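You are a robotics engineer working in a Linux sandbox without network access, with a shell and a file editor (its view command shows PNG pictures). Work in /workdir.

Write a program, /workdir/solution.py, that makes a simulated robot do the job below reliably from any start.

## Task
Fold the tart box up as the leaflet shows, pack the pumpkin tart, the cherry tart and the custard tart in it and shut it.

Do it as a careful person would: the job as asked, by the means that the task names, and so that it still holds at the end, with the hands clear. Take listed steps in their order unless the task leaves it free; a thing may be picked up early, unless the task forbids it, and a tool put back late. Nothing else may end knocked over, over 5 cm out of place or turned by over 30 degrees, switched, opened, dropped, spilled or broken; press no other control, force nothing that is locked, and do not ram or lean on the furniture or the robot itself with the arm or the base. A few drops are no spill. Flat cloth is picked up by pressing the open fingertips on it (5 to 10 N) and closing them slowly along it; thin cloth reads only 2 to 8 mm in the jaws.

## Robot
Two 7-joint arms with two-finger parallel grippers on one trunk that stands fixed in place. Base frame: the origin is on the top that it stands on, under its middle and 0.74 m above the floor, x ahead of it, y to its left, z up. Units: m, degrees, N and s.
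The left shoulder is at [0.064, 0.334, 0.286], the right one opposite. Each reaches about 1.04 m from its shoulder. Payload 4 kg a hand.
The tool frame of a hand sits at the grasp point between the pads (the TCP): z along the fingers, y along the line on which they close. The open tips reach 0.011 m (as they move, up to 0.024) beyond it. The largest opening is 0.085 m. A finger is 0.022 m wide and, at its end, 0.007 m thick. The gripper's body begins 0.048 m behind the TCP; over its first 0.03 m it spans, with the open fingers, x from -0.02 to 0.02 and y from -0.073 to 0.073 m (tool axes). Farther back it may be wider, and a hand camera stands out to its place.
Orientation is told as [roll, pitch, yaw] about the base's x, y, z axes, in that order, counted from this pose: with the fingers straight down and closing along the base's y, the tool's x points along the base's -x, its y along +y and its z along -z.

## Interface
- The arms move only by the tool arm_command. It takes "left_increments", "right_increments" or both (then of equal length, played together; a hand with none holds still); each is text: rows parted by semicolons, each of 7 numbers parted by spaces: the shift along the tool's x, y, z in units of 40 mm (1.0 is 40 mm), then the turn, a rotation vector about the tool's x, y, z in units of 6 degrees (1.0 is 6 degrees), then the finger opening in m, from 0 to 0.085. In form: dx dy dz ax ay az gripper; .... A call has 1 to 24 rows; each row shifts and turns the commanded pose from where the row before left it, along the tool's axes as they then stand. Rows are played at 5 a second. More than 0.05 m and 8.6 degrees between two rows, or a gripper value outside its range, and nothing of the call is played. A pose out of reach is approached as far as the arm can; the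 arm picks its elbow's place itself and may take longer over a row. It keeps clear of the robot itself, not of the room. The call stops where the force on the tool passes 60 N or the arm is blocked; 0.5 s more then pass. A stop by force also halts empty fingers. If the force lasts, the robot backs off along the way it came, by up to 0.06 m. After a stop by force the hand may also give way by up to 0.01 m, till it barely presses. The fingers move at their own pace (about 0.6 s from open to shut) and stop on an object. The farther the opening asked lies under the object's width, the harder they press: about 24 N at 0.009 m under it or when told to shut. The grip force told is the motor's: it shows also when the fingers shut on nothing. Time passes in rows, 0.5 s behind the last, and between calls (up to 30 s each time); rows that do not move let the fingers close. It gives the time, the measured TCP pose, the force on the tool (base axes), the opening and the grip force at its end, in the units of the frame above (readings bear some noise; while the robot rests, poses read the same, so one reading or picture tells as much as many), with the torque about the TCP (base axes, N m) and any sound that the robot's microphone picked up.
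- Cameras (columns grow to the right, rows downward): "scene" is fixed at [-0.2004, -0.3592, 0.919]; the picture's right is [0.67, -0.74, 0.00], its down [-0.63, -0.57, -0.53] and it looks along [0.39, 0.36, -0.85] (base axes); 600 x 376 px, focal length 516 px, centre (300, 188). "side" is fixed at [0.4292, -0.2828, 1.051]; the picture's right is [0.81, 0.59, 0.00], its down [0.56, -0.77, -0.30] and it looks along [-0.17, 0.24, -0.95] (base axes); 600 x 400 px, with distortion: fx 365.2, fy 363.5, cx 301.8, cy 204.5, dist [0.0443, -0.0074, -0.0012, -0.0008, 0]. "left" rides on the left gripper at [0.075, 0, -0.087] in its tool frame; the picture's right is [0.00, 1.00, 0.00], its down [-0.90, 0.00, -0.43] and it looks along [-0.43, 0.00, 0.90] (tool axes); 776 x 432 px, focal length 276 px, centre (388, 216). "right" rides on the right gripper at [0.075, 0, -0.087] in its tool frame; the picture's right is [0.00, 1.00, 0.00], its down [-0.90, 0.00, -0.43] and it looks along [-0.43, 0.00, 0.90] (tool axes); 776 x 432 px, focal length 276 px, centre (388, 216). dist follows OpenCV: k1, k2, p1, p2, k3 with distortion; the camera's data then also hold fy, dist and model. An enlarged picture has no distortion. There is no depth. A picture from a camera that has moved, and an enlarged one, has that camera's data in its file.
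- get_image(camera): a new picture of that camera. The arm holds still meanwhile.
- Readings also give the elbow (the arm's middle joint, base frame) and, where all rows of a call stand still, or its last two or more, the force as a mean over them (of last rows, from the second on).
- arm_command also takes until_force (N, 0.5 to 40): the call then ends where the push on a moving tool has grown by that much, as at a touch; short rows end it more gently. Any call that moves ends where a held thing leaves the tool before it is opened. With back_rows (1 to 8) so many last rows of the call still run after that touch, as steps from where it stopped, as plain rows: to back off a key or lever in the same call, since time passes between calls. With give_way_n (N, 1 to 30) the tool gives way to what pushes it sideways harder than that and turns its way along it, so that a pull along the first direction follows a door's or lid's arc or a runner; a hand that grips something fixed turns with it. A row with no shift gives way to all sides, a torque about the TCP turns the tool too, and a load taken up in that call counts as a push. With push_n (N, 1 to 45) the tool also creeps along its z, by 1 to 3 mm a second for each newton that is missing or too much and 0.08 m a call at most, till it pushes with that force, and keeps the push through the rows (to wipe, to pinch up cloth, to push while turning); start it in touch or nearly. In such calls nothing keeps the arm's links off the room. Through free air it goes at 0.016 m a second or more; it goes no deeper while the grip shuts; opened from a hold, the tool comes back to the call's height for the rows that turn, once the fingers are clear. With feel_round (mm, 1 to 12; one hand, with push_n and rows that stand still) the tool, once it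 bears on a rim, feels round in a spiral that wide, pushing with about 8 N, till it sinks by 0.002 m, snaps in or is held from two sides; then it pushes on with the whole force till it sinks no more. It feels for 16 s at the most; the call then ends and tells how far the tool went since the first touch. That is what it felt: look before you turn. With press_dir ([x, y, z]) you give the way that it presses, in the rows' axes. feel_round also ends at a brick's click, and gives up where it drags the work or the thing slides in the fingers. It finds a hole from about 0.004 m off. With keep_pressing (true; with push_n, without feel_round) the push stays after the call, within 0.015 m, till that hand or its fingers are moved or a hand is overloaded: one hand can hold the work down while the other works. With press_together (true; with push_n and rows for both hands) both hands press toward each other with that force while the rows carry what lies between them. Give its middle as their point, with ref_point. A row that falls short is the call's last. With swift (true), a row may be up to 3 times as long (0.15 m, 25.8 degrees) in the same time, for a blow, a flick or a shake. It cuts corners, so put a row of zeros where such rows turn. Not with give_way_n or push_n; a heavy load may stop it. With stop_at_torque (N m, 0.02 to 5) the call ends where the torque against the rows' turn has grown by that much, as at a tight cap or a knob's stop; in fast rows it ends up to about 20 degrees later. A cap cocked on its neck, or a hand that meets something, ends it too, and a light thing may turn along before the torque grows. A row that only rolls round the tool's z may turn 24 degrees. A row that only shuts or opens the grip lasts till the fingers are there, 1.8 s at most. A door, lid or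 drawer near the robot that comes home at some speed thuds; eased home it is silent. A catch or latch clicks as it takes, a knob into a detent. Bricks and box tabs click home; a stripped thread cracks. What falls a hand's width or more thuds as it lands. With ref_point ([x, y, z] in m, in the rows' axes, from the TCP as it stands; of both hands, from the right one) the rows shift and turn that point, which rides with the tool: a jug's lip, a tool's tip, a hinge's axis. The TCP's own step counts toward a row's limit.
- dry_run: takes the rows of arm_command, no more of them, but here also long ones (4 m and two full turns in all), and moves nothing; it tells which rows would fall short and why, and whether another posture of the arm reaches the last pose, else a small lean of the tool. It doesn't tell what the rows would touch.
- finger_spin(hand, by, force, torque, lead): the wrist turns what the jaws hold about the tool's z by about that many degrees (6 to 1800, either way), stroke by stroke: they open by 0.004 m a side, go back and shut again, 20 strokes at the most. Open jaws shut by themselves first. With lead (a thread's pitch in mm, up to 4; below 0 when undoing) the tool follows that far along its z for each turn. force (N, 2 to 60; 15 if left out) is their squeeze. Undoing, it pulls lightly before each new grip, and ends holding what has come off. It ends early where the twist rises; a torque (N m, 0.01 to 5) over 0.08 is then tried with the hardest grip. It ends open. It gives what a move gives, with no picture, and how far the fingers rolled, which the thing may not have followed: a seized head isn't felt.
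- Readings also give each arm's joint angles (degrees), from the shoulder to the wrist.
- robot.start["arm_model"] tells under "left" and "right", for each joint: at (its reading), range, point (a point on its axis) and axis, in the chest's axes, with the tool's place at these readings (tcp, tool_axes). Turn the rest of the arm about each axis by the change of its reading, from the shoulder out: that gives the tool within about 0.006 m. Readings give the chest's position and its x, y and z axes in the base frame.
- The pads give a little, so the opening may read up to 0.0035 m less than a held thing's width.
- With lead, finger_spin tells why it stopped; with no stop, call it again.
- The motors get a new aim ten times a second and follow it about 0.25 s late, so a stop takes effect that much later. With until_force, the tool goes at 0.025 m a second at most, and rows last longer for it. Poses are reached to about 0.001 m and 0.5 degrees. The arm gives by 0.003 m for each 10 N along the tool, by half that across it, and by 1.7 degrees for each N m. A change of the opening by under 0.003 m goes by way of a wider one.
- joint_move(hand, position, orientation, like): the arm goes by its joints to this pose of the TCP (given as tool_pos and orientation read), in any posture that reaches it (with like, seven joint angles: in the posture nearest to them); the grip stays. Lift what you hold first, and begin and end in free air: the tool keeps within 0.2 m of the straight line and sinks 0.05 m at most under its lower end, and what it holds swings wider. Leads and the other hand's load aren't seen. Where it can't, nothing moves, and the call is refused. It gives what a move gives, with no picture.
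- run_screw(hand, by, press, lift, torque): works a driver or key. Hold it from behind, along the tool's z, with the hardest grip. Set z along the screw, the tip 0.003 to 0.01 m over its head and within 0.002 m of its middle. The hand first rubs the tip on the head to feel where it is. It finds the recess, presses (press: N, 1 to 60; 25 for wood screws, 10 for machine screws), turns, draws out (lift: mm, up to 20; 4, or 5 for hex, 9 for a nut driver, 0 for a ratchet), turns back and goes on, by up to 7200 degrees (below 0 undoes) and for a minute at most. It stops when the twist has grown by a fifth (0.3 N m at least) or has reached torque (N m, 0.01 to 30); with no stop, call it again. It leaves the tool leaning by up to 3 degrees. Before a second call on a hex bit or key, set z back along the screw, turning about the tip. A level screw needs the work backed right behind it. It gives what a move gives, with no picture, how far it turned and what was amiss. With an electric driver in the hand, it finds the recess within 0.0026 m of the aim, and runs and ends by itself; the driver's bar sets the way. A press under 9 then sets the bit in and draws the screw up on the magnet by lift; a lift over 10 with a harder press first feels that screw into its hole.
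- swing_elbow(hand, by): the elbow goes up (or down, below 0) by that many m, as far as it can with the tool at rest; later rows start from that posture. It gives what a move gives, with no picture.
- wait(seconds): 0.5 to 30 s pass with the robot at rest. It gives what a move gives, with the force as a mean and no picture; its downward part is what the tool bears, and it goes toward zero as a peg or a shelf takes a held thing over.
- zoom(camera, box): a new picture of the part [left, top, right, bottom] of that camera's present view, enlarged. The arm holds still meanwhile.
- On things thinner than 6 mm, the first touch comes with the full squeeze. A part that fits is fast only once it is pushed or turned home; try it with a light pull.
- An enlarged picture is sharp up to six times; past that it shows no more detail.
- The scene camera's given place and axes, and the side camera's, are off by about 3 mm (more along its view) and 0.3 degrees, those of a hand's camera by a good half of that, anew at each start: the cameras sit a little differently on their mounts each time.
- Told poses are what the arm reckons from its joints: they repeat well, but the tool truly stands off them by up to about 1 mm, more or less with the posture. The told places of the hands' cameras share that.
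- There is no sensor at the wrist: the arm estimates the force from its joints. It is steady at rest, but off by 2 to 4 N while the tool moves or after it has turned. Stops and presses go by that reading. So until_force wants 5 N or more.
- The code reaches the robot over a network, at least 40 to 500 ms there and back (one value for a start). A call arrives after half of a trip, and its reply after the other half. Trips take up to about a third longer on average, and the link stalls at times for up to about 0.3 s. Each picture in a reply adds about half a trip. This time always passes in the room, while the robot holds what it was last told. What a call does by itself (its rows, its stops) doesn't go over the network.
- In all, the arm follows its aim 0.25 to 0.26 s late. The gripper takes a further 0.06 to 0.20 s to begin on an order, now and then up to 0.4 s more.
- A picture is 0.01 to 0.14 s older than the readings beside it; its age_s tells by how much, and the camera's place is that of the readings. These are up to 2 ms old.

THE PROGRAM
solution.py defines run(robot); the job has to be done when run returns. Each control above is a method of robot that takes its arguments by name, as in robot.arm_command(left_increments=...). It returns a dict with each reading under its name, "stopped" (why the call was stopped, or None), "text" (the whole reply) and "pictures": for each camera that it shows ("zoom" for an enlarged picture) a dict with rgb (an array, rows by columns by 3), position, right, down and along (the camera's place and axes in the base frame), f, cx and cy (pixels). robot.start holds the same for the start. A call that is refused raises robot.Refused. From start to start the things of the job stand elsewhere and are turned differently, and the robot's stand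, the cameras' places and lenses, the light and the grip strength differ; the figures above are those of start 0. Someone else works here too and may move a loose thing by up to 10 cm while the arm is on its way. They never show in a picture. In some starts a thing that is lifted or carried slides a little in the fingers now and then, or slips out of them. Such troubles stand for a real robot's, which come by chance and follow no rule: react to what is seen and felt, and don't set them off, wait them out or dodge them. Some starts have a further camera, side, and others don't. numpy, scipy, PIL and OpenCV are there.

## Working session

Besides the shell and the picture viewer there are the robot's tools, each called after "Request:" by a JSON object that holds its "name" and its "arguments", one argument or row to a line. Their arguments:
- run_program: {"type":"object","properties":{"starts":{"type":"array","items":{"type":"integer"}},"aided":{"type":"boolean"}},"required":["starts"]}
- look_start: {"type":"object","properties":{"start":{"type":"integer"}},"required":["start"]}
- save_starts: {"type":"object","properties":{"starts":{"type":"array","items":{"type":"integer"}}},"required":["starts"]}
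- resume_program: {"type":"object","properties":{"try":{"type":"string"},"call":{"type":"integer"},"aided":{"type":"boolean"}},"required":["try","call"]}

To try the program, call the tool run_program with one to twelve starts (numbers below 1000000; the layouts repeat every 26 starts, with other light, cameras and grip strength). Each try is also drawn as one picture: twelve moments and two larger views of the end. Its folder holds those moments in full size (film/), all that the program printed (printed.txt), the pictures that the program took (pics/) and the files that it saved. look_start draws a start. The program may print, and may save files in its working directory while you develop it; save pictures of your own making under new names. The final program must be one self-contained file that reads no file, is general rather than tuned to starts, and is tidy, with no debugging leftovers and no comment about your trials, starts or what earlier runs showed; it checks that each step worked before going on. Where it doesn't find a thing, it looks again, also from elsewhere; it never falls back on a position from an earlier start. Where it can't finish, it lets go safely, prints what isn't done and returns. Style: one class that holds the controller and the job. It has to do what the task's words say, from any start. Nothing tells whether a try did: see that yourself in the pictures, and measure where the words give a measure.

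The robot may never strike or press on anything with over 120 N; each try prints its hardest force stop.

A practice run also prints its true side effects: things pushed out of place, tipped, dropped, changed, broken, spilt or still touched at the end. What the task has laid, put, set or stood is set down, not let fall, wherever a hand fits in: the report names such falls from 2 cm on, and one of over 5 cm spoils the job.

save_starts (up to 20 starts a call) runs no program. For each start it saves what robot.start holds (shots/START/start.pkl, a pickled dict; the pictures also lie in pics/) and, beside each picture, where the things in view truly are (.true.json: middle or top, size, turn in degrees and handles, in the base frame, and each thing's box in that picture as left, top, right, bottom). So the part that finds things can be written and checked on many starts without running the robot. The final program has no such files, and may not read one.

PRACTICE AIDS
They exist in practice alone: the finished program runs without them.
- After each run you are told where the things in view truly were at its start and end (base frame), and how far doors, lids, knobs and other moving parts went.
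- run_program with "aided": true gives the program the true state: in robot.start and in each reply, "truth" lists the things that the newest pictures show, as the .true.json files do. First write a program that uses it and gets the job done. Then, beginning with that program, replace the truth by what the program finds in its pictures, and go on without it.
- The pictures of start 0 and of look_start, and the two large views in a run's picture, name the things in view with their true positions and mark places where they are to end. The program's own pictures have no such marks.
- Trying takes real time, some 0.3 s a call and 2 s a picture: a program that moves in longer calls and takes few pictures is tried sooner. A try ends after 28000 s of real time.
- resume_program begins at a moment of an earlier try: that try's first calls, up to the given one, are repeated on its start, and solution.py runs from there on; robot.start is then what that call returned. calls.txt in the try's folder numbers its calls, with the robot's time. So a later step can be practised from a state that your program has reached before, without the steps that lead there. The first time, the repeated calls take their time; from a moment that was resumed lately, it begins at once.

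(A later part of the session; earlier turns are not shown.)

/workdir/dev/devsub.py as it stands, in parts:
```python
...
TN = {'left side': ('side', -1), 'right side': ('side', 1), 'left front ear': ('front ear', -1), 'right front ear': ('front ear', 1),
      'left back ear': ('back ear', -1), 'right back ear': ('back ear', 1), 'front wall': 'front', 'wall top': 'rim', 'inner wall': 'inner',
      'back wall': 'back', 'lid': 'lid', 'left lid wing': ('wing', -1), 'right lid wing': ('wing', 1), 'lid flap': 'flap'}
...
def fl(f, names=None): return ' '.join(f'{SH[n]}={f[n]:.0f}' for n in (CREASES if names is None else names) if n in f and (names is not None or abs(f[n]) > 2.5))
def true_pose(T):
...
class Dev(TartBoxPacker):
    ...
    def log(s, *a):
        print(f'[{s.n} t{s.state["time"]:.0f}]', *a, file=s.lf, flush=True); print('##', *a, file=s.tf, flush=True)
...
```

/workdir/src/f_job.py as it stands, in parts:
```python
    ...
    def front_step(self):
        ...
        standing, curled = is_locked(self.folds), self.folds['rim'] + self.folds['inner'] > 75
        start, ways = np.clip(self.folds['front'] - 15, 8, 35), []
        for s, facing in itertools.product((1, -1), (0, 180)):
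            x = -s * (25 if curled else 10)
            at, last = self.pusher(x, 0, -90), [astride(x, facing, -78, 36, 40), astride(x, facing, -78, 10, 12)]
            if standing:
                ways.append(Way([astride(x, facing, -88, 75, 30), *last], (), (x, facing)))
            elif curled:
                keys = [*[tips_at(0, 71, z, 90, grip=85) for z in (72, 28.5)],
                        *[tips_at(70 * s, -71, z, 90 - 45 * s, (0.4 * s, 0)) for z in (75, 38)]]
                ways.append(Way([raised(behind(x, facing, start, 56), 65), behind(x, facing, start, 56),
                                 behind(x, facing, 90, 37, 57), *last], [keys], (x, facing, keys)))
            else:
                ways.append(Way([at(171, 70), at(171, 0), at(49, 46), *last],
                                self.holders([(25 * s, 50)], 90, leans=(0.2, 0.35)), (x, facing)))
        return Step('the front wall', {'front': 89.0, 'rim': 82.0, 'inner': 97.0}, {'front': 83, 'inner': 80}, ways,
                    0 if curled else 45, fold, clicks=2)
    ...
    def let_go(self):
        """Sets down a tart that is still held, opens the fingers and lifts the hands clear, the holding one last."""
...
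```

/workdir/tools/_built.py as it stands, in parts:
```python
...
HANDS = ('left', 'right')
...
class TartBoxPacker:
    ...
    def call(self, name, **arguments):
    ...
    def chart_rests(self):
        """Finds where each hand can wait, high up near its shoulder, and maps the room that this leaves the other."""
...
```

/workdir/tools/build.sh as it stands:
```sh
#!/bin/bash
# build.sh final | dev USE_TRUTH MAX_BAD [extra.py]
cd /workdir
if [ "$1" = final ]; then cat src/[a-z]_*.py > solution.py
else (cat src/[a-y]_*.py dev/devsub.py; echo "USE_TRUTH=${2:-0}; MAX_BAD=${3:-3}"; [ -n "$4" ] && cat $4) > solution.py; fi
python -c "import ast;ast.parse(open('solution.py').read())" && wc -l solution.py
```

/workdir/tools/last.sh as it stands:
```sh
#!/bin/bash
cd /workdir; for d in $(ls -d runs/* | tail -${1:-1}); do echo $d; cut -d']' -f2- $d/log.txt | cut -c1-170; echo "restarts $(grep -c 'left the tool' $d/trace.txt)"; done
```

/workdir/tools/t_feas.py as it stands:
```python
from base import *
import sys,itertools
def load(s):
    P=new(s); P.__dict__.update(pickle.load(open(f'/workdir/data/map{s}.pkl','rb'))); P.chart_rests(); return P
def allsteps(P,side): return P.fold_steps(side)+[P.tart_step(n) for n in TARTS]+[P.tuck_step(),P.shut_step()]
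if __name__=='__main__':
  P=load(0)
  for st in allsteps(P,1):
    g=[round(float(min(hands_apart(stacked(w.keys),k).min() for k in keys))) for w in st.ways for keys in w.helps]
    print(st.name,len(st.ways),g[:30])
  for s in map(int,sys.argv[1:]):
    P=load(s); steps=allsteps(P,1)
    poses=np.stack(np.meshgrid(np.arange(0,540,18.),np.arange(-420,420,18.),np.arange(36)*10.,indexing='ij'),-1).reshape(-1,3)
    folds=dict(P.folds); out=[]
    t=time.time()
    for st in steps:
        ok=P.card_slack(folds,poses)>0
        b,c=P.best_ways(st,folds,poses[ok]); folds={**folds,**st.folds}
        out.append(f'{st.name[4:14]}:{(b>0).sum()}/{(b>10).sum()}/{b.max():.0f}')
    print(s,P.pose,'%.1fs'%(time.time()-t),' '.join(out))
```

Request:
{"name": "resume_program", "arguments": {
  "try": "071_start164",
  "call": 242,
  "aided": true
}}

```text
start 164: the program ran to its end; ended at 435 s after 22 calls; force stops 0; side effects: tart box front is still touched; tart box inner is still touched; picture: runs/093_start164/film.png
truly, at the start (base frame, m): tart box middle [0.186, -0.139, 0.002], turned 154.0 degrees; pumpkin tart middle [0.188, 0.093, 0.019], turned -3.0 degrees; tart box inside top [0.185, -0.14, 0.003], turned 154.0 degrees; cherry tart middle [0.193, 0.179, 0.019], turned -3.0 degrees; custard tart middle [0.197, 0.265, 0.019], turned -3.0 degrees; tart box left front ear middle [0.323, -0.095, 0.002], turned to -0.0 degrees (shut 90.0, open 0.0); tart box inner wall middle [0.248, -0.009, 0.002], turned to 0.0 degrees (shut 90.0, open 0.0); tart box wall top middle [0.238, -0.03, 0.002], turned to -0.0 degrees (shut 90.0, open 0.0); tart box front wall middle [0.228, -0.051, 0.002], turned to -0.0 degrees (shut 90.0, open 0.0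); tart box leaflet middle [0.552, -0.243, 0.133], turned -80.0 degrees; tart board middle [0.193, 0.179, 0.005], turned -3.0 degrees; tart box left side middle [0.28, -0.184, 0.002], turned to 0.0 degrees (shut 90.0, open 0.0); tart box right front ear middle [0.134, -0.004, 0.002], turned to -0.0 degrees (shut 90.0, open 0.0); tart box left back ear middle [0.238, -0.271, 0.002], turned to 0.0 degrees (shut 90.0, open 0.0); tart box right side middle [0.091, -0.093, 0.002], turned to 0.0 degrees (shut 90.0, open 0.0); tart box back wall middle [0.143, -0.227, 0.002], turned to -0.0 degrees (shut 90.0, open 0.0)
truly, at the end (base frame, m): tart box middle [0.273, -0.159, 0.002], turned 174.0 degrees; pumpkin tart middle [0.188, 0.093, 0.019], turned -3.0 degrees; tart box inside top [0.273, -0.16, 0.003], turned 174.0 degrees; cherry tart middle [0.193, 0.179, 0.019], turned -3.0 degrees; custard tart middle [0.197, 0.265, 0.019], turned -3.0 degrees; tart box inner wall middle [0.28, -0.089, 0.025], turned to 110.4 degrees (shut 90.0, open 0.0); tart box front wall middle [0.281, -0.082, 0.022], turned to 90.0 degrees (shut 90.0, open 0.0); tart box wall top middle [0.281, -0.086, 0.044], turned to 69.8 degrees (shut 90.0, open 0.0); tart box left front ear middle [0.339, -0.091, 0.023], turned to 89.6 degrees (shut 90.0, open 0.0); tart box right back ear middle [0.205, -0.225, 0.023], turned to 91.0 degrees (shut 90.0, open 0.0); tart box right front ear middle [0.222, -0.08, 0.023], turned to 89.6 degrees (shut 90.0, open 0.0); tart box right side middle [0.189, -0.15, 0.022], turned to 88.0 degrees (shut 90.0, open 0.0); tart box left side middle [0.358, -0.167, 0.022], turned to 88.0 degrees (shut 90.0, open 0.0); tart box back wall middle [0.264, -0.255, 0.002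], turned to -0.1 degrees (shut 90.0, open 0.0); tart box left back ear middle [0.327, -0.237, 0.023], turned to 92.6 degrees (shut 90.0, open 0.0); tart box lid middle [0.255, -0.347, 0.002], turned to 0.1 degrees (shut 90.0, open 0.0)
truly, parts that move: tart box left front ear turns from 90 (shut) to 0 (open) degrees: -0 at the start, -0 to 89.8 on the way, 89.6 at the end; tart box inner wall turns from 90 (shut) to 0 (open) degrees: 0 at the start, 0 to 110.4 on the way, 110.4 at the end; tart box wall top turns from 90 (shut) to 0 (open) degrees: -0 at the start, -0 to 69.8 on the way, 69.8 at the end; tart box front wall turns from 90 (shut) to 0 (open) degrees: -0 at the start, -0 to 90.4 on the way, 90 at the end; tart box left side turns from 90 (shut) to 0 (open) degrees: 0 at the start, 0 to 92.2 on the way, 88 at the end; tart box right front ear turns from 90 (shut) to 0 (open) degrees: -0 at the start, -0 to 89.8 on the way, 89.6 at the end; tart box left back ear turns from 90 (shut) to 0 (open) degrees: 0 at the start, 0 to 93.2 on the way, 92.6 at the end; tart box right side turns from 90 (shut) to 0 (open) degrees: 0 at the start, 0 to 92.3 on the way, 88 at the end
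```

```bash
cd /workdir; tools/last.sh 1; tail -3 $(ls -d runs/* | tail -1)/trace.txt | cut -c1-260
```

```text
runs/093_start164
 left (np.float64(-10.0), 180) s+=81 s-=82 fe+=87 fe-=88 be+=92 be-=93 front=47 rim=44 inner=59
 [(-15, -14, -35, 40), (-15, 17, 1, 40), (-15, -17, 1, 40), (-15, -17, -35, 40)]
 (-15, 17, 1, 40) (-25, 180)
 r ask in-44 z113 g85 | in-43.4 out-128.2 z113.3 g84.8 F [ 0.6 -0.6] front=47 rim=44 inner=59 s+=92 s-=92 fe+=88 fe-=88 sum -29
 l ask in-23 z50 g57 | in-24.1 out-81.3 z49.9 g57.2 F [-2.  -0.3] front=87 rim=44 inner=59 s+=92 s-=92 fe+=90 fe-=90 sum 11
 l ask in-43 z33 g35 | in-43.3 out-78.9 z34.3 g35.6 F [-3.1  2.7] front=89 rim=50 inner=64 s+=92 s-=92 fe+=90 fe-=90 sum 23
 l ask in-59 z5 g20 | in-58.3 out-78.3 z6.5 g20.0 F [-0.5  3.7] front=90 rim=66 inner=97 s+=92 s-=92 fe+=90 fe-=90 sum 74
 r ask in-59 z5 g20 | in-59.2 out-79.2 z5.5 g20.0 F [0.9 2. ] front=88 rim=69 inner=96 s+=87 s-=87 fe+=89 fe-=89 sum 73
 l ask in-72 z5 g0 | in-67.3 out-76.5 z4.6 g9.2 F [-0.9  1.1] front=90 rim=70 inner=110 s+=88 s-=88 fe+=90 fe-=90 sum 90
 TROUBLE a place was out of reach
restarts 0
## l ask in-72 z5 g0 | in-67.3 out-76.5 z4.6 g9.2 F [-0.9  1.1] front=90 rim=70 inner=110 s+=88 s-=88 fe+=90 fe-=90 sum 90
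22 t434 played<roll_curled r [18.2 34.1 48.2] F[ 1.6  1.7 -1.2] g0.0 el42 q-18 right hand out of reach, approached as far as the arm can: row 4 (row 4: joint 4, 7 at its end (1 is at the shoulder); short by 0.018 m and 5.0 degrees)
## TROUBLE a place was out of reach
```

```bash
cd /workdir; ls runs/072_start164/*.pkl; sed -n '/def chart(self/,/def free_at/p' src/e_look.py | head -36
cat > dev/h7.py <<'E'
class Mid(Dev):
    def take_stock(P):
        for k, v in pickle.load(open(MAP, 'rb')).items(): setattr(P, k, v)
        for h in HANDS:
            if P.aim[h].grip < 2: P.aim[h] = P.aim[h]._replace(grip=0.0)
        for c in (*HANDS, 'scene'): P.call('get_image', camera=c)
        P.pose = true_pose(P.T); P.folds.update({TN[n]: float(t['now']) for n, t in P.T.items() if n in TN})
        P.chart_rests(); P.let_go(); P.log('boot', P.pose, fl(P.folds))
    def fold_steps(P, s): return super().fold_steps(s)[6:]
    def attempt(P, steps):
        if 'wing' in steps[0].name: P.log('clicks', P.clicks); raise SystemExit
        return super().attempt(steps)
MAP = '/workdir/runs/072_start164/map.pkl'
def run(robot):
    if 'arm_model' not in robot.start: robot.start['arm_model'] = pickle.load(open('/workdir/shots/0/start.pkl', 'rb'))['arm_model']
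    P = Mid(robot)
    try: P.run()
    except SystemExit: P.log('gave up')
    except Exception: P.log('CRASH', traceback.format_exc()[-900:])
E
tools/build.sh dev 0 1 dev/h7.py
```

```text
runs/072_start164/map.pkl
runs/072_start164/recs.pkl
runs/072_start164/state.pkl
    def chart(self, views):
        """Finds the tarts and their board in the views, and maps the room round them."""
        self.tarts = self.find_tarts(views, TARTS)
        if self.tarts:
            points, normals = along_outline(BOARD_OUTLINE, 5.0)
            self.board = self.sweep(views, points + UP * BOARD_HEIGHT, bearing(normals),
                                    np.median(list(self.tarts.values()), 0)[:2], np.array([100, 100]),
                                    np.arange(-90, 90, 3.0))[0]
        self.chart_table(views)
        self.chart_room()

    def take_stock(self):
        """Finds the flat blank and the tarts, and learns the cameras' errors and the room."""
        for _ in range(2):
            views = self.survey()
            pose = self.find_box(views).pose
            self.learn_tint(views, pose)
            fit = self.fit_box(views, pose, self.folds, dict.fromkeys(CREASES, 0.3), learn=True)
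            if fit.agreement > 0.7:
                break
        else:
            raise Trouble('the blank was not found')
        self.pose = fit.pose
        self.chart(views)
        for turn_number in range(4):
            if len(self.tarts) == len(TARTS) and all(self.free_at(tart, 75) for tart in self.tarts.values()):
                return
            spot = np.mean(list(self.tarts.values()), 0) if self.tarts else (220, 480 * (-1) ** turn_number, 0)
            views.append(self.view_of(np.array(spot), [view.origin for view in views[6:]]))
            self.chart(views)
        if len(self.tarts) < len(TARTS):
            raise Trouble('not every tart was found')

    def free_at(self, point, radius):
1938 solution.py
```

Request:
{"name": "resume_program", "arguments": {
  "try": "071_start164",
  "call": 242,
  "aided": true
}}

```text
start 164: the program ran to its end; ended at 514 s after 51 calls; force stops 0; side effects: tart box front is still touched; tart box inner is still touched; tart box right back ear is still touched; tart box left back ear is still touched; picture: runs/094_start164/film.png
truly, at the start (base frame, m): tart box middle [0.186, -0.139, 0.002], turned 154.0 degrees; pumpkin tart middle [0.188, 0.093, 0.019], turned -3.0 degrees; tart box inside top [0.185, -0.14, 0.003], turned 154.0 degrees; cherry tart middle [0.193, 0.179, 0.019], turned -3.0 degrees; custard tart middle [0.197, 0.265, 0.019], turned -3.0 degrees; tart box left front ear middle [0.323, -0.095, 0.002], turned to -0.0 degrees (shut 90.0, open 0.0); tart box inner wall middle [0.248, -0.009, 0.002], turned to 0.0 degrees (shut 90.0, open 0.0); tart box wall top middle [0.238, -0.03, 0.002], turned to -0.0 degrees (shut 90.0, open 0.0); tart box front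 wall middle [0.228, -0.051, 0.002], turned to -0.0 degrees (shut 90.0, open 0.0); tart box leaflet middle [0.552, -0.243, 0.133], turned -80.0 degrees; tart board middle [0.193, 0.179, 0.005], turned -3.0 degrees; tart box left side middle [0.28, -0.184, 0.002], turned to 0.0 degrees (shut 90.0, open 0.0); tart box right front ear middle [0.134, -0.004, 0.002], turned to -0.0 degrees (shut 90.0, open 0.0); tart box left back ear middle [0.238, -0.271, 0.002], turned to 0.0 degrees (shut 90.0, open 0.0); tart box right side middle [0.091, -0.093, 0.002], turned to 0.0 degrees (shut 90.0, open 0.0); tart box back wall middle [0.143, -0.227, 0.002], turned to -0.0 degrees (shut 90.0, open 0.0)
truly, at the end (base frame, m): tart box middle [0.23, -0.152, 0.002], turned -145.0 degrees; pumpkin tart middle [0.188, 0.093, 0.019], turned -3.0 degrees; tart box inside top [0.231, -0.154, 0.003], turned -145.0 degrees; cherry tart middle [0.193, 0.179, 0.019], turned -3.0 degrees; custard tart middle [0.197, 0.265, 0.019], turned -3.0 degrees; tart box wall top middle [0.181, -0.082, 0.044], turned to 52.9 degrees (shut 90.0, open 0.0); tart box inner wall middle [0.193, -0.1, 0.041], turned to 69.6 degrees (shut 90.0, open 0.0); tart box front wall middle [0.183, -0.085, 0.021], turned to 74.1 degrees (shut 90.0, open 0.0); tart box right front ear middle [0.141, -0.126, 0.021], turned to 89.1 degrees (shut 90.0, open 0.0); tart box back wall middle [0.286, -0.232, 0.002], turned to 0.0 degrees (shut 90.0, open 0.0); tart box right back ear middle [0.22, -0.243, 0.021], turned to 103.3 degrees (shut 90.0, open 0.0); tart box left back ear middle [0.319, -0.173, 0.021], turned to 104.1 degrees (shut 90.0, open 0.0); tart box left front ear middle [0.235, -0.059, 0.021], turned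 to 89.3 degrees (shut 90.0, open 0.0); tart box right side middle [0.162, -0.201, 0.022], turned to 91.8 degrees (shut 90.0, open 0.0); tart box left side middle [0.298, -0.104, 0.022], turned to 92.2 degrees (shut 90.0, open 0.0); tart box lid middle [0.339, -0.307, 0.002], turned to -0.0 degrees (shut 90.0, open 0.0)
truly, parts that move: tart box left front ear turns from 90 (shut) to 0 (open) degrees: -0 at the start, -0 to 89.4 on the way, 89.3 at the end; tart box inner wall turns from 90 (shut) to 0 (open) degrees: 0 at the start, 0 to 69.6 on the way, 69.6 at the end; tart box wall top turns from 90 (shut) to 0 (open) degrees: -0 at the start, -0 to 52.9 on the way, 52.9 at the end; tart box front wall turns from 90 (shut) to 0 (open) degrees: -0 at the start, -0 to 80.8 on the way, 74.1 at the end; tart box left side turns from 90 (shut) to 0 (open) degrees: 0 at the start, 0 to 92.2 on the way, 92.2 at the end; tart box right front ear turns from 90 (shut) to 0 (open) degrees: -0 at the start, -0 to 89.2 on the way, 89.1 at the end; tart box left back ear turns from 90 (shut) to 0 (open) degrees: 0 at the start, 0 to 104.1 on the way, 104.1 at the end; tart box right side turns from 90 (shut) to 0 (open) degrees: 0 at the start, 0 to 92.1 on the way, 91.8 at the end
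the front wall: a place was out of reach
```

```bash
cd /workdir; tools/last.sh 1; grep -A22 "way " $(ls -d runs/* | tail -1)/trace.txt | grep -v "^##" | cut -c1-140 | tail -22
```

```text
runs/094_start164
 boot [ 273.4 -156.   174.4] s+=81 s-=82 fe+=87 fe-=88 be+=92 be-=93 front=47 rim=44 inner=59
 plan 2 cost 12.8 moves 2 2s
 plan 2 cost 12.8 moves 2 2s
 STEP the front wall
 plan 11 cost 27.9 moves 5 7s
 shift left [ 84. -25.] to [ 219.4 -138.   214.4]
   look mv[-0.8  0.2 -0.2] err[-1.2 -0.1 -0. ]  a0.87 d0.9   
   look mv[ 0.9 -0.   0.3] err[-1.4 -0.8 -0.2]  a0.93 d0.8   
   way right 2 0 slack 1
   look mv[1.4 0.7 0.1] err[-0.6 -0.5 -0.2]  a0.95 d1.0   
 TROUBLE a place was out of reach move<play<roll_curled<fold
   look mv[ 4.9 -5.1  0.3] err[-0.8 -0.9 -0. ] rim=11 inner=-11 a0.91 d0.9  | true front=51 rim=44 inner=59 
 STEP the front wall
   way right 2 0 slack -1
   look mv[0.8 0.9 0. ] err[-0.5 -0.6 -0. ] rim=11 inner=-10 a0.89 d1.0   
 TROUBLE a place was out of reach move<play<roll_curled<fold
 gave up
restarts 0
24 t457 travel r [-12.4  35.  190.2] F[-0.1  1.1 -0.4] g84.8 el2 q18 
25 t460 travel r [ 14.1 -40.3 143. ] F[-0.4  0.1 -1.3] g84.8 el6 q-0 
26 t462 travel r [ 25.2 -87.  112.9] F[-0.  -0.6 -1.6] g84.8 el34 q-12 
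27 t467 travel l [-59.  -11.6 127.7] F[ 0.7 -0.   0.6] g84.8 el16 q8 
28 t468 travel l [ 0.4 69.6 70.2] F[ 1.4 -1.5  0.7] g84.8 el12 q-2 
31 t470 roll_curled<fold l [-1.1 72.6 31.6] F[-0.9 -2.   5.3] g85.0 el13 q-2 
32 t474 roll_curled<fold r [ 24.7 -52.7  50.9] F[ 0.3 -5.6 -1.4] g57.2 el33 q-10 
33 t477 roll_curled<fold r [ 25.2 -60.8  38.7] F[ 1.6 -1.6 -1.9] g34.8 el42 q19 right hand out of reach, approached as far as the arm can: r
34 t478 set_grip<let_go r [ 24.7 -60.5  40.9] F[ 0.  -1.4 -1.4] g50.8 el41 q19 
35 t480 lift_hands<let_go r [ 26.1 -59.4  59.2] F[-0.7 -1.8 -1.6] g50.8 el83 q38 right hand out of reach, approached as far as the arm can: 
36 t481 set_grip<let_go l [-1.1 72.6 31. ] F[-0.  -0.2  3.5] g85.0 el12 q-2 
37 t482 lift_hands<let_go l [-0.9 71.  95.1] F[ 1.1 -1.9  0.1] g84.8 el13 q-2 
38 t484 lift_hands<look l [ -1.4  71.9 207.7] F[ 1.5 -0.4  0.5] g84.8 el13 q-3 r [ 25.3 -59.9 158.2] F[-0.8 -0.5 -1.4] g50.8 el31 q43 
39 t488 jump<jump r [ 25.8 -58.9 157.5] F[ 0.1 -1.5 -1.7] g50.8 el30 q-27 
42 t495 travel l [-118.   -99.4  223.1] F[ 1.9 -1.6 -0.3] g0.0 el15 q14 
43 t497 travel l [-188.3 -198.9  240.5] F[ 0.3 -0.3  0.6] g0.0 el5 q22 
44 t499 travel r [ 25.4 -85.7 114.6] F[ 0.1 -0.6 -1.8] g84.8 el51 q-19 
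45 t502 travel l [-58.  -12.9 128.4] F[-0.2 -1.  -0.3] g84.8 el5 q4 
46 t504 travel l [ 0.5 70.  70.9] F[ 1.2 -0.4  0.8] g84.8 el23 q-6 
49 t506 roll_curled<fold l [-0.1 72.9 31.7] F[-0.  -0.9  5.1] g85.0 el24 q-6 
50 t509 roll_curled<fold r [ 25.1 -51.8  50. ] F[-0.6 -4.1 -2. ] g57.2 el49 q-15 
51 t514 roll_curled<fold r [ 25.4 -60.7  36.5] F[ 0.8 -1.8 -0.2] g34.0 el59 q28 right hand out of reach, approached as far as the arm can: r
```

```bash
cd /workdir; grep "out of reach" runs/094_start164/trace.txt | grep -v "^##" | cut -c70-330; grep -n "" runs/094_start164/calls.txt | sed -n '270,278p'; cat tools/tf.sh; sed -n 1,60p tools/t_flow.py | cut -c1-200
```

```text
0 el48 q-15 left hand out of reach, approached as far as the arm can: row 1
.0 el46 q-14 left hand out of reach, approached as far as the arm can: row 1
8 el42 q19 right hand out of reach, approached as far as the arm can: row 6 (row 6: the arm would meet the other arm; short by 0.006 m and 8.0 degrees)
.8 el83 q38 right hand out of reach, approached as far as the arm can: row 1 (row 1: the arm would meet the other arm; short by 0.009 m and 0.0 degrees)
0 el59 q28 right hand out of reach, approached as far as the arm can: row 6 (row 6: the arm would meet the other arm; short by 0.003 m and 4.0 degrees)
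270:270 468.3 s arm_command
271:271 468.4 s get_image
272:272 468.6 s get_image
273:273 470.5 s arm_command
274:274 473.7 s arm_command
275:275 476.9 s arm_command
276:276 478.5 s arm_command
277:277 480.1 s arm_command
278:278 481.3 s arm_command
#!/bin/bash
# offline flow on many maps in parallel
cd /workdir/tools; python -c "import base"; printf '%s\n' "$@" | xargs -P 2 -I{} sh -c 'OMP_NUM_THREADS=1 python t_flow.py {} > /tmp/flow_{}.txt 2>&1'; for k in "$@"; do tr '\n' ' ' < /tmp/flow_$k.txt | sed 's/  */ /g' | cut -c1-600; echo; done
from t_feas import *
import inspect,os
class Dry(M.TartBoxPacker):
    T=0; pics=0; cur=''
    def call(s,name,**a):
        if name=='wait': s.T+=a['seconds']
        elif name=='arm_command': s.T+=0.9+0.2*(1+max(v.count(';') for k,v in a.items() if 'incr' in k))
        return {'stopped':None,'text':''}
    def measured(s,h):
        if not hasattr(s,'aim'): return super().measured(h)
        p=s.aim[h]; return p._replace(grip=52.4 if p.grip==48 else p.grip)
    def move(s,paths,step=40.,**o):
        rows=s.cut_into_rows(paths,step); n=len(next(iter(rows.values()))); S={h:stacked(rows[h]) if h in rows else stacked([s.aim[h]]*n) for h in HANDS}
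        w={'apart':s.robot_apart('left',S['left'],S['right']).min()}
        for h in rows: w[h+'j']=s.joint_slack(h,S[h])[0].min(); w[h+'r']=s.room_slack(S[h]).min()
        bad={k:round(float(v)) for k,v in w.items() if v<-3}
        if bad and 'tart' not in s.cur: print('   ',s.cur,[f.function for f in inspect.stack()[1:4]],bad)
        return super().move(paths,step,**o)
    def feel_down(s,h,d,f):
        who=inspect.stack()[1].function; z={'hold_down':3,'feel_table':0,'take_tart':10,'set_tart':5,'shut':41,'fold':41}[who]
        s.T+=2; s.aim[h]=raised(s.aim[h],z-fingertips(s.aim[h])[2]); return z
    def snap(s,h): s.pics+=1; s.T+=.3
    def see_box(s,v,w,t=0): return Fit(1,1,1,s.pose,s.folds),True
    def look_for_tart(s,h,n): s.pics+=1; return np.zeros(3)
    def take_stock(s):
        s.chart_rests()
        for h,side in zip(HANDS,(1,-1)): s.aim[h]=tips_at(340,side*160,335,-side*90,-.25*heading(-side*90)[:2])
    def plan_moves(s,steps):
        f=f'/tmp/plan_{s.s}_{len(steps)}_{steps[0].name}_{s.pose.round()}.pkl'
        r=super().plan_moves(steps); print('  plan',len(steps),'%.1f'%r[0],sum(len(m) for _,m in r[1].values())); return r
    def attempt(s,steps): s.cur=steps[0].name; return super().attempt(steps)
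for k in map(int,sys.argv[1:]):
    P=Dry(Fake(pickle.load(open(f'/workdir/shots/{k%26}/start.pkl','rb')))); P.__dict__.update(pickle.load(open(f'/workdir/data/map{k}.pkl' if k<26 else sorted(glob.glob(f'/workdir/runs/*_start{k}/map
    t=time.time(); print('start',k); P.run(); print('  T %.0f pics %d cpu %.0f'%(P.T,P.pics,time.time()-t))
```

```bash
cd /workdir; sed -i 's/tips_at(0, 71, z, 90, grip=85) for z in (72, 28.5)/tips_at(0, 71, z, 90, (0, 0.2), 85) for z in (72, 27.5)/' src/f_job.py; awk 'length>120{print FILENAME": "FNR}' src/*.py; timeout 400 tools/tf.sh 0 7; tools/build.sh final; python -m pyflakes solution.py 2>&1 | head
```

```text
start 0 plan 2 5.2 1 plan 2 5.1 1 plan 17 17.0 4 plan 11 8.1 2 plan 11 8.1 2 plan 11 8.1 2 plan 11 8.1 2 The tabs of the inner wall were not heard to click home. T 684 pics 135 cpu 67 

start 7 plan 2 14.9 2 plan 2 1000007.4 1 plan 17 54.3 9 the right side wall ['travel', 'travel_alone', 'shift_box'] {'rightr': -21} plan 11 24.0 4 plan 11 24.0 4 plan 11 24.0 4 plan 11 24.0 4 The tabs of the inner wall were not heard to click home. T 821 pics 155 cpu 49 

1813 solution.py
python3.13: No module named pyflakes
```

Request:
{"name": "run_program", "arguments": {
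  "starts": [182,183,186,189,190,193,197,199,201,204,206,207]
}}

```text
start 182: the program ran to its end; ended at 801 s after 396 calls; force stops 0; side effects: none; picture: runs/095_start182/film.png
truly, at the start (base frame, m): tart box middle [0.212, 0.1, 0.002], turned 54.0 degrees; pumpkin tart middle [0.342, -0.288, 0.019], turned 44.0 degrees; tart box inside top [0.21, 0.101, 0.003], turned 54.0 degrees; cherry tart middle [0.283, -0.226, 0.019], turned 44.0 degrees; custard tart middle [0.223, -0.164, 0.019], turned 44.0 degrees; tart board middle [0.283, -0.226, 0.005], turned 44.0 degrees; tart box right front ear middle [0.353, 0.128, 0.002], turned to -0.0 degrees (shut 90.0, open 0.0); tart box inner wall middle [0.329, 0.016, 0.002], turned to 0.0 degrees (shut 90.0, open 0.0); tart box wall top middle [0.31, 0.03, 0.002], turned to -0.0 degrees (shut 90.0, open 0.0); tart box front wall middle [0.291, 0.044, 0.002], turned to -0.0 degrees (shut 90.0, open 0.0)
truly, at the end (base frame, m): tart box middle [0.325, -0.008, 0.002], turned 64.0 degrees; pumpkin tart middle [0.324, 0.038, 0.012], turned 50.0 degrees; tart box inside top [0.323, -0.007, 0.003], turned 64.0 degrees; cherry tart middle [0.289, -0.038, 0.012], turned 49.0 degrees; custard tart middle [0.35, -0.019, 0.012], turned 38.0 degrees; tart board middle [0.283, -0.226, 0.005], turned 44.0 degrees; tart box left front ear middle [0.365, -0.093, 0.022], turned to 89.5 degrees (shut 90.0, open 0.0); tart box left side middle [0.288, -0.084, 0.022], turned to 89.2 degrees (shut 90.0, open 0.0); tart box left lid wing middle [0.288, -0.079, 0.025], turned to 87.2 degrees (shut 90.0, open 0.0); tart box wall top middle [0.391, -0.04, 0.043], turned to 82.8 degrees (shut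 90.0, open 0.0); tart box lid middle [0.321, -0.006, 0.04], turned to 91.1 degrees (shut 90.0, open 0.0); tart box inner wall middle [0.388, -0.038, 0.023], turned to 96.1 degrees (shut 90.0, open 0.0); tart box front wall middle [0.394, -0.042, 0.022], turned to 89.3 degrees (shut 90.0, open 0.0); tart box lid flap middle [0.382, -0.036, 0.022], turned to 99.4 degrees (shut 90.0, open 0.0); tart box right front ear middle [0.416, 0.013, 0.022], turned to 89.5 degrees (shut 90.0, open 0.0); tart box right lid wing middle [0.358, 0.065, 0.025], turned to 87.2 degrees (shut 90.0, open 0.0)
truly, parts that move: tart box right front ear turns from 90 (shut) to 0 (open) degrees: -0 at the start, -5.3 to 150.8 on the way, 89.5 at the end; tart box inner wall turns from 90 (shut) to 0 (open) degrees: 0 at the start, 0 to 108.6 on the way, 96.1 at the end; tart box wall top turns from 90 (shut) to 0 (open) degrees: -0 at the start, -0 to 97.6 on the way, 82.8 at the end; tart box front wall turns from 90 (shut) to 0 (open) degrees: -0 at the start, -0.2 to 90 on the way, 89.3 at the end; tart box right side turns from 90 (shut) to 0 (open) degrees: 0 at the start, 0 to 136.9 on the way, 89.2 at the end; tart box right back ear turns from 90 (shut) to 0 (open) degrees: 0 at the start, -5.3 to 163.5 on the way, 93.3 at the end; tart box back wall turns from 90 (shut) to 0 (open) degrees: -0 at the start, -0.3 to 75.6 on the way, 45.8 at the end; tart box left front ear turns from 90 (shut) to 0 (open) degrees: -0 at the start, -5.1 to 153 on the way, 89.5 at the end

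start 183: the program ran to its end; ended at 818 s after 446 calls; force stops 0; side effects: none; picture: runs/095_start183/film.png
truly, at the start (base frame, m): tart box middle [0.124, 0.177, 0.002], turned -169.0 degrees; pumpkin tart middle [0.252, 0.385, 0.019], turned -4.0 degrees; tart box inside top [0.125, 0.176, 0.003], turned -169.0 degrees; cherry tart middle [0.258, 0.47, 0.019], turned -4.0 degrees; custard tart middle [0.265, 0.556, 0.019], turned -4.0 degrees; tart box leaflet middle [0.57, 0.051, 0.133], turned -103.0 degrees; tart board middle [0.258, 0.47, 0.005], turned -4.0 degrees; tart box left lid wing middle [0.253, 0.006, 0.002], turned to 0.0 degrees (shut 90.0, open 0.0); tart box left back ear middle [0.245, 0.102, 0.002], turned to 0.0 degrees (shut 90.0, open 0.0); tart box lid middle [0.159, -0.009, 0.002], turned to 0.0 degrees (shut 90.0, open 0.0); tart box lid flap middle [0.175, -0.095, 0.002], turned to 0.0 degrees (shut 90.0, open 0.0); tart box left front ear middle [0.209, 0.294, 0.002], turned to -0.0 degrees (shut 90.0, open 0.0); tart box left side middle [0.227, 0.197, 0.002], turned to 0.0 degrees (shut 90.0, open 0.0); tart box back wall middle [0.142, 0.082, 0.002], turned to -0.0 degrees (shut 90.0, open 0.0); tart box right lid wing middle [0.066, -0.029, 0.002], turned to 0.0 degrees (shut 90.0, open 0.0)
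truly, at the end (base frame, m): tart box middle [0.209, 0.068, 0.002], turned 19.0 degrees; pumpkin tart middle [0.244, 0.101, 0.012], turned 94.0 degrees; tart box inside top [0.209, 0.069, 0.003], turned 19.0 degrees; cherry tart middle [0.164, 0.074, 0.012], turned -6.0 degrees; custard tart middle [0.22, 0.042, 0.012], turned -15.0 degrees; tart box wall top middle [0.233, -0.002, 0.043], turned to 82.5 degrees (shut 90.0, open 0.0); tart box front wall middle [0.234, -0.005, 0.022], turned to 89.3 degrees (shut 90.0, open 0.0); tart box inner wall middle [0.232, 0.002, 0.023], turned to 96.4 degrees (shut 90.0, open 0.0); tart box right front ear middle [0.288, 0.017, 0.022], turned to 89.5 degrees (shut 90.0, open 0.0); tart box lid flap middle [0.229, 0.008, 0.022], turned to 102.3 degrees (shut 90.0, open 0.0); tart box left front ear middle [0.177, -0.021, 0.022], turned to 89.5 degrees (shut 90.0, open 0.0); tart box lid middle [0.208, 0.072, 0.04], turned to 91.2 degrees (shut 90.0, open 0.0); tart box right lid wing middle [0.284, 0.095, 0.025], turned to 87.2 degrees (shut 90.0, open 0.0); tart box right side middle [0.289, 0.095, 0.022], turned to 89.2 degrees (shut 90.0, open 0.0); tart box left lid wing middle [0.132, 0.044, 0.025], turned to 87.2 degrees (shut 90.0, open 0.0); tart box left side middle [0.129, 0.04, 0.022], turned to 89.2 degrees (shut 90.0, open 0.0)
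truly, parts that move: tart box left lid wing turns from 90 (shut) to 0 (open) degrees: 0 at the start, 0 to 98.5 on the way, 87.2 at the end; tart box left back ear turns from 90 (shut) to 0 (open) degrees: 0 at the start, -6.1 to 159.4 on the way, 90.7 at the end; tart box lid turns from 90 (shut) to 0 (open) degrees: 0 at the start, -0.7 to 91.2 on the way, 91.2 at the end; tart box lid flap turns from 90 (shut) to 0 (open) degrees: 0 at the start, 0 to 171.7 on the way, 102.3 at the end; tart box left front ear turns from 90 (shut) to 0 (open) degrees: -0 at the start, -6.1 to 154 on the way, 89.5 at the end; tart box left side turns from 90 (shut) to 0 (open) degrees: 0 at the start, 0 to 137.3 on the way, 89.2 at the end; tart box back wall turns from 90 (shut) to 0 (open) degrees: -0 at the start, -0.3 to 74.2 on the way, 44.7 at the end; tart box right lid wing turns from 90 (shut) to 0 (open) degrees: 0 at the start, -0.1 to 100.8 on the way, 87.2 at the end
the cherry tart: the fingers did not shut on the tart

start 186: the program ran to its end; ended at 905 s after 513 calls; force stops 1, the hardest at 60 N; side effects: none; picture: runs/095_start186/film.png
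truly, at the start (base frame, m): tart box middle [0.184, -0.11, 0.002], turned 132.0 degrees; pumpkin tart middle [0.283, -0.552, 0.019], turned 92.0 degrees; tart box inside top [0.182, -0.111, 0.003], turned 132.0 degrees; cherry tart middle [0.197, -0.555, 0.019], turned 92.0 degrees; custard tart middle [0.111, -0.559, 0.019], turned 92.0 degrees; tart box inner wall middle [0.291, -0.013, 0.002], turned to 0.0 degrees (shut 90.0, open 0.0); tart box left front ear middle [0.327, -0.121, 0.002], turned to -0.0 degrees (shut 90.0, open 0.0); tart box wall top middle [0.273, -0.028, 0.002], turned to -0.0 degrees (shut 90.0, open 0.0); tart box front wall middle [0.256, -0.044, 0.002], turned to -0.0 degrees (shut 90.0, open 0.0); tart box left side middle [0.254, -0.187, 0.002], turned to 0.0 degrees (shut 90.0, open 0.0); tart box right front ear middle [0.187, 0.034, 0.002], turned to -0.0 degrees (shut 90.0, open 0.0); tart board middle [0.197, -0.555, 0.005], turned 92.0 degrees; tart box right side middle [0.113, -0.032, 0.002], turned to 0.0 degrees (shut 90.0, open 0.0); tart box left back ear middle [0.182, -0.252, 0.002], turned to 0.0 degrees (shut 90.0, open 0.0); tart box back wall middle [0.111, -0.175, 0.002], turned to -0.0 degrees (shut 90.0, open 0.0); tart box right back ear middle [0.042, -0.097, 0.002], turned to 0.0 degrees (shut 90.0, open 0.0)
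truly, at the end (base frame, m): tart box middle [0.263, -0.038, 0.002], turned -138.0 degrees; pumpkin tart middle [0.244, -0.081, 0.012], turned 54.0 degrees; tart box inside top [0.264, -0.039, 0.003], turned -138.0 degrees; cherry tart middle [0.307, -0.026, 0.012], turned 114.0 degrees; custard tart middle [0.243, -0.016, 0.012], turned -136.0 degrees; tart box wall top middle [0.214, 0.017, 0.043], turned to 84.4 degrees (shut 90.0, open 0.0); tart box lid middle [0.266, -0.041, 0.041], turned to 90.5 degrees (shut 90.0, open 0.0); tart box lid flap middle [0.221, 0.009, 0.024], turned to 101.9 degrees (shut 90.0, open 0.0); tart box inner wall middle [0.217, 0.014, 0.023], turned to 94.5 degrees (shut 90.0, open 0.0); tart box front wall middle [0.212, 0.019, 0.022], turned to 89.3 degrees (shut 90.0, open 0.0); tart box left front ear middle [0.258, 0.056, 0.022], turned to 89.5 degrees (shut 90.0, open 0.0); tart box right front ear middle [0.171, -0.022, 0.022], turned to 89.5 degrees (shut 90.0, open 0.0); tart box left lid wing middle [0.325, 0.014, 0.026], turned to 87.1 degrees (shut 90.0, open 0.0); tart box right lid wing middle [0.205, -0.093, 0.026], turned to 87.1 degrees (shut 90.0, open 0.0); tart box left side middle [0.326, 0.018, 0.022], turned to 89.1 degrees (shut 90.0, open 0.0); tart box right side middle [0.2, -0.094, 0.022], turned to 89.1 degrees (shut 90.0, open 0.0)
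truly, parts that move: tart box inner wall turns from 90 (shut) to 0 (open) degrees: 0 at the start, 0 to 108.6 on the way, 94.5 at the end; tart box left front ear turns from 90 (shut) to 0 (open) degrees: -0 at the start, -0.5 to 153 on the way, 89.5 at the end; tart box wall top turns from 90 (shut) to 0 (open) degrees: -0 at the start, -0 to 97.3 on the way, 84.4 at the end; tart box front wall turns from 90 (shut) to 0 (open) degrees: -0 at the start, -0.2 to 90.4 on the way, 89.3 at the end; tart box left side turns from 90 (shut) to 0 (open) degrees: 0 at the start, 0 to 134.4 on the way, 89.1 at the end; tart box right front ear turns from 90 (shut) to 0 (open) degrees: -0 at the start, -2.4 to 151.2 on the way, 89.5 at the end; tart box right side turns from 90 (shut) to 0 (open) degrees: 0 at the start, 0 to 135.5 on the way, 89.1 at the end; tart box left back ear turns from 90 (shut) to 0 (open) degrees: 0 at the start, -0.5 to 163.6 on the way, 92.6 at the end
the right side wall: stopped in row 12 (right hand): the force on the tool passed its limit at 60 N (the readings are from after the stop); the commanded pose is now the measured one
the front wall: the inner wall did not go down

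start 189: the program ran to its end; ended at 933 s after 481 calls; force stops 0; side effects: none; picture: runs/095_start189/film.png
truly, at the start (base frame, m): tart box middle [0.114, 0.179, 0.002], turned -132.0 degrees; pumpkin tart middle [0.299, 0.386, 0.019], turned -63.0 degrees; tart box inside top [0.116, 0.178, 0.003], turned -132.0 degrees; cherry tart middle [0.375, 0.425, 0.019], turned -63.0 degrees; custard tart middle [0.452, 0.464, 0.019], turned -63.0 degrees; tart box leaflet middle [0.461, -0.044, 0.133], turned -137.0 degrees; tart board middle [0.375, 0.425, 0.005], turned -63.0 degrees; tart box lid flap middle [0.321, -0.004, 0.002], turned to 0.0 degrees (shut 90.0, open 0.0); tart box left lid wing middle [0.321, 0.123, 0.002], turned to 0.0 degrees (shut 90.0, open 0.0); tart box lid middle [0.256, 0.054, 0.002], turned to 0.0 degrees (shut 90.0, open 0.0); tart box right lid wing middle [0.195, -0.019, 0.002], turned to 0.0 degrees (shut 90.0, open 0.0); tart box left back ear middle [0.256, 0.193, 0.002], turned to 0.0 degrees (shut 90.0, open 0.0); tart box back wall middle [0.187, 0.115, 0.002], turned to -0.0 degrees (shut 90.0, open 0.0); tart box right back ear middle [0.117, 0.037, 0.002], turned to 0.0 degrees (shut 90.0, open 0.0); tart box left side middle [0.184, 0.258, 0.002], turned to 0.0 degrees (shut 90.0, open 0.0); tart box left front ear middle [0.11, 0.323, 0.002], turned to -0.0 degrees (shut 90.0, open 0.0)
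truly, at the end (base frame, m): tart box middle [0.288, 0.169, 0.002], turned 45.0 degrees; pumpkin tart middle [0.302, 0.211, 0.012], turned -140.0 degrees; tart box inside top [0.287, 0.17, 0.003], turned 45.0 degrees; cherry tart middle [0.243, 0.157, 0.012], turned -139.0 degrees; custard tart middle [0.306, 0.149, 0.012], turned -148.0 degrees; tart box wall top middle [0.34, 0.117, 0.043], turned to 83.0 degrees (shut 90.0, open 0.0); tart box lid middle [0.285, 0.172, 0.04], turned to 91.3 degrees (shut 90.0, open 0.0); tart box inner wall middle [0.337, 0.119, 0.023], turned to 95.9 degrees (shut 90.0, open 0.0); tart box lid flap middle [0.333, 0.123, 0.022], turned to 98.3 degrees (shut 90.0, open 0.0); tart box front wall middle [0.342, 0.114, 0.022], turned to 89.3 degrees (shut 90.0, open 0.0); tart box right front ear middle [0.381, 0.158, 0.022], turned to 89.5 degrees (shut 90.0, open 0.0); tart box right lid wing middle [0.343, 0.227, 0.025], turned to 87.2 degrees (shut 90.0, open 0.0); tart box left lid wing middle [0.23, 0.113, 0.025], turned to 87.2 degrees (shut 90.0, open 0.0); tart box right side middle [0.347, 0.228, 0.022], turned to 89.3 degrees (shut 90.0, open 0.0); tart box left side middle [0.228, 0.109, 0.022], turned to 89.2 degrees (shut 90.0, open 0.0); tart box back wall middle [0.234, 0.222, 0.022], turned to 90.6 degrees (shut 90.0, open 0.0)
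truly, parts that move: tart box lid flap turns from 90 (shut) to 0 (open) degrees: 0 at the start, 0 to 172 on the way, 98.3 at the end; tart box left lid wing turns from 90 (shut) to 0 (open) degrees: 0 at the start, 0 to 95.6 on the way, 87.2 at the end; tart box lid turns from 90 (shut) to 0 (open) degrees: 0 at the start, -0.7 to 91.3 on the way, 91.3 at the end; tart box right lid wing turns from 90 (shut) to 0 (open) degrees: 0 at the start, 0 to 95.3 on the way, 87.2 at the end; tart box left back ear turns from 90 (shut) to 0 (open) degrees: 0 at the start, -1.1 to 159.5 on the way, 91.4 at the end; tart box back wall turns from 90 (shut) to 0 (open) degrees: -0 at the start, -0.3 to 90.6 on the way, 90.6 at the end; tart box right back ear turns from 90 (shut) to 0 (open) degrees: 0 at the start, -8.9 to 161.8 on the way, 92.5 at the end; tart box left side turns from 90 (shut) to 0 (open) degrees: 0 at the start, 0 to 134.7 on the way, 89.2 at the end

start 190: the program ran to its end; ended at 1012 s after 484 calls; force stops 0; side effects: none; picture: runs/095_start190/film.png
truly, at the start (base frame, m): tart box middle [0.186, -0.139, 0.002], turned 154.0 degrees; pumpkin tart middle [0.188, 0.093, 0.019], turned -3.0 degrees; tart box inside top [0.185, -0.14, 0.003], turned 154.0 degrees; cherry tart middle [0.193, 0.179, 0.019], turned -3.0 degrees; custard tart middle [0.197, 0.265, 0.019], turned -3.0 degrees; tart box left front ear middle [0.323, -0.095, 0.002], turned to -0.0 degrees (shut 90.0, open 0.0); tart box inner wall middle [0.248, -0.009, 0.002], turned to 0.0 degrees (shut 90.0, open 0.0); tart box wall top middle [0.238, -0.03, 0.002], turned to -0.0 degrees (shut 90.0, open 0.0); tart box front wall middle [0.228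, -0.051, 0.002], turned to -0.0 degrees (shut 90.0, open 0.0); tart box leaflet middle [0.552, -0.243, 0.133], turned -80.0 degrees; tart box left side middle [0.28, -0.184, 0.002], turned to 0.0 degrees (shut 90.0, open 0.0); tart box right front ear middle [0.134, -0.005, 0.002], turned to -0.0 degrees (shut 90.0, open 0.0); tart box left back ear middle [0.238, -0.271, 0.002], turned to 0.0 degrees (shut 90.0, open 0.0); tart board middle [0.193, 0.179, 0.005], turned -3.0 degrees; tart box right side middle [0.091, -0.094, 0.002], turned to 0.0 degrees (shut 90.0, open 0.0); tart box back wall middle [0.143, -0.227, 0.002], turned to -0.0 degrees (shut 90.0, open 0.0)
truly, at the end (base frame, m): tart box middle [0.214, -0.1, 0.002], turned 154.0 degrees; pumpkin tart middle [0.168, -0.102, 0.012], turned -28.0 degrees; tart box inside top [0.213, -0.101, 0.003], turned 154.0 degrees; cherry tart middle [0.243, -0.137, 0.012], turned -29.0 degrees; custard tart middle [0.225, -0.077, 0.012], turned -18.0 degrees; tart box wall top middle [0.245, -0.033, 0.043], turned to 82.5 degrees (shut 90.0, open 0.0); tart box lid middle [0.212, -0.104, 0.041], turned to 90.7 degrees (shut 90.0, open 0.0); tart box lid flap middle [0.241, -0.043, 0.023], turned to 102.6 degrees (shut 90.0, open 0.0); tart box inner wall middle [0.244, -0.037, 0.023], turned to 96.4 degrees (shut 90.0, open 0.0); tart box front wall middle [0.247, -0.03, 0.022], turned to 89.3 degrees (shut 90.0, open 0.0); tart box right front ear middle [0.192, -0.008, 0.022], turned to 89.5 degrees (shut 90.0, open 0.0); tart box left front ear middle [0.298, -0.059, 0.022], turned to 89.5 degrees (shut 90.0, open 0.0); tart box right lid wing middle [0.14, -0.067, 0.025], turned to 87.2 degrees (shut 90.0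, open 0.0); tart box left lid wing middle [0.285, -0.136, 0.025], turned to 87.2 degrees (shut 90.0, open 0.0); tart box right side middle [0.138, -0.063, 0.022], turned to 89.1 degrees (shut 90.0, open 0.0); tart box left side middle [0.29, -0.136, 0.022], turned to 89.2 degrees (shut 90.0, open 0.0)
truly, parts that move: tart box left front ear turns from 90 (shut) to 0 (open) degrees: -0 at the start, -6.1 to 149.7 on the way, 89.5 at the end; tart box inner wall turns from 90 (shut) to 0 (open) degrees: 0 at the start, 0 to 108.5 on the way, 96.4 at the end; tart box wall top turns from 90 (shut) to 0 (open) degrees: -0 at the start, -0 to 97.6 on the way, 82.5 at the end; tart box front wall turns from 90 (shut) to 0 (open) degrees: -0 at the start, -0.1 to 90.7 on the way, 89.3 at the end; tart box left side turns from 90 (shut) to 0 (open) degrees: 0 at the start, 0 to 137.2 on the way, 89.2 at the end; tart box right front ear turns from 90 (shut) to 0 (open) degrees: -0 at the start, -4.9 to 154.8 on the way, 89.5 at the end; tart box left back ear turns from 90 (shut) to 0 (open) degrees: 0 at the start, -6 to 166.5 on the way, 95.5 at the end; tart box right side turns from 90 (shut) to 0 (open) degrees: 0 at the start, -0.1 to 136.7 on the way, 89.1 at the end

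start 193: the program ran to its end; ended at 860 s after 448 calls; force stops 0; side effects: none; picture: runs/095_start193/film.png
truly, at the start (base frame, m): tart box middle [0.2, 0.135, 0.002], turned 27.0 degrees; pumpkin tart middle [0.149, -0.149, 0.019], turned -91.0 degrees; tart box inside top [0.2, 0.136, 0.003], turned 27.0 degrees; cherry tart middle [0.235, -0.151, 0.019], turned -91.0 degrees; custard tart middle [0.321, -0.152, 0.019], turned -91.0 degrees; tart box right front ear middle [0.338, 0.094, 0.002], turned to -0.0 degrees (shut 90.0, open 0.0); tart box right side middle [0.294, 0.182, 0.002], turned to 0.0 degrees (shut 90.0, open 0.0); tart board middle [0.235, -0.151, 0.005], turned -91.0 degrees; tart box wall top middle [0.255, 0.027, 0.002], turned to -0.0 degrees (shut 90.0, open 0.0); tart box inner wall middle [0.266, 0.006, 0.002], turned to 0.0 degrees (shut 90.0, open 0.0); tart box front wall middle [0.245, 0.048, 0.002], turned to -0.0 degrees (shut 90.0, open 0.0); tart box right back ear middle [0.25, 0.268, 0.002], turned to 0.0 degrees (shut 90.0, open 0.0); tart box back wall middle [0.156, 0.221, 0.002], turned to -0.0 degrees (shut 90.0, open 0.0); tart box left front ear middle [0.152, -0.001, 0.002], turned to -0.0 degrees (shut 90.0, open 0.0); tart box right lid wing middle [0.198, 0.349, 0.002], turned to 0.0 degrees (shut 90.0, open 0.0); tart box left side middle [0.107, 0.087, 0.002], turned to 0.0 degrees (shut 90.0, open 0.0)
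truly, at the end (base frame, m): tart box middle [0.301, 0.07, 0.002], turned -143.0 degrees; pumpkin tart middle [0.28, 0.027, 0.012], turned -133.0 degrees; tart box inside top [0.302, 0.068, 0.003], turned -143.0 degrees; cherry tart middle [0.347, 0.082, 0.012], turned -133.0 degrees; custard tart middle [0.286, 0.091, 0.012], turned -148.0 degrees; tart box wall top middle [0.256, 0.128, 0.043], turned to 81.9 degrees (shut 90.0, open 0.0); tart box lid middle [0.303, 0.066, 0.04], turned to 91.0 degrees (shut 90.0, open 0.0); tart box lid flap middle [0.262, 0.12, 0.023], turned to 101.7 degrees (shut 90.0, open 0.0); tart box inner wall middle [0.258, 0.125, 0.023], turned to 97.0 degrees (shut 90.0, open 0.0); tart box front wall middle [0.254, 0.131, 0.022], turned to 89.3 degrees (shut 90.0, open 0.0); tart box right front ear middle [0.21, 0.092, 0.022], turned to 89.5 degrees (shut 90.0, open 0.0); tart box left front ear middle [0.303, 0.164, 0.022], turned to 89.5 degrees (shut 90.0, open 0.0); tart box right lid wing middle [0.238, 0.019, 0.025], turned to 87.2 degrees (shut 90.0, open 0.0); tart box right side middle [0.234, 0.019, 0.022], turned to 89.2 degrees (shut 90.0, open 0.0); tart box left side middle [0.368, 0.121, 0.022], turned to 89.2 degrees (shut 90.0, open 0.0); tart box back wall middle [0.347, 0.009, 0.022], turned to 90.6 degrees (shut 90.0, open 0.0)
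truly, parts that move: tart box right front ear turns from 90 (shut) to 0 (open) degrees: -0 at the start, -6.2 to 154 on the way, 89.5 at the end; tart box right side turns from 90 (shut) to 0 (open) degrees: 0 at the start, 0 to 137.3 on the way, 89.2 at the end; tart box wall top turns from 90 (shut) to 0 (open) degrees: -0 at the start, -0 to 97.1 on the way, 81.9 at the end; tart box inner wall turns from 90 (shut) to 0 (open) degrees: 0 at the start, 0 to 108.7 on the way, 97 at the end; tart box front wall turns from 90 (shut) to 0 (open) degrees: -0 at the start, -0.1 to 90 on the way, 89.3 at the end; tart box right back ear turns from 90 (shut) to 0 (open) degrees: 0 at the start, -6.1 to 160 on the way, 91.1 at the end; tart box back wall turns from 90 (shut) to 0 (open) degrees: -0 at the start, -0.3 to 90.6 on the way, 90.6 at the end; tart box left front ear turns from 90 (shut) to 0 (open) degrees: -0 at the start, -4.3 to 153.8 on the way, 89.5 at the end

start 197: the program ran to its end; ended at 772 s after 463 calls; force stops 0; side effects: none; picture: runs/095_start197/film.png
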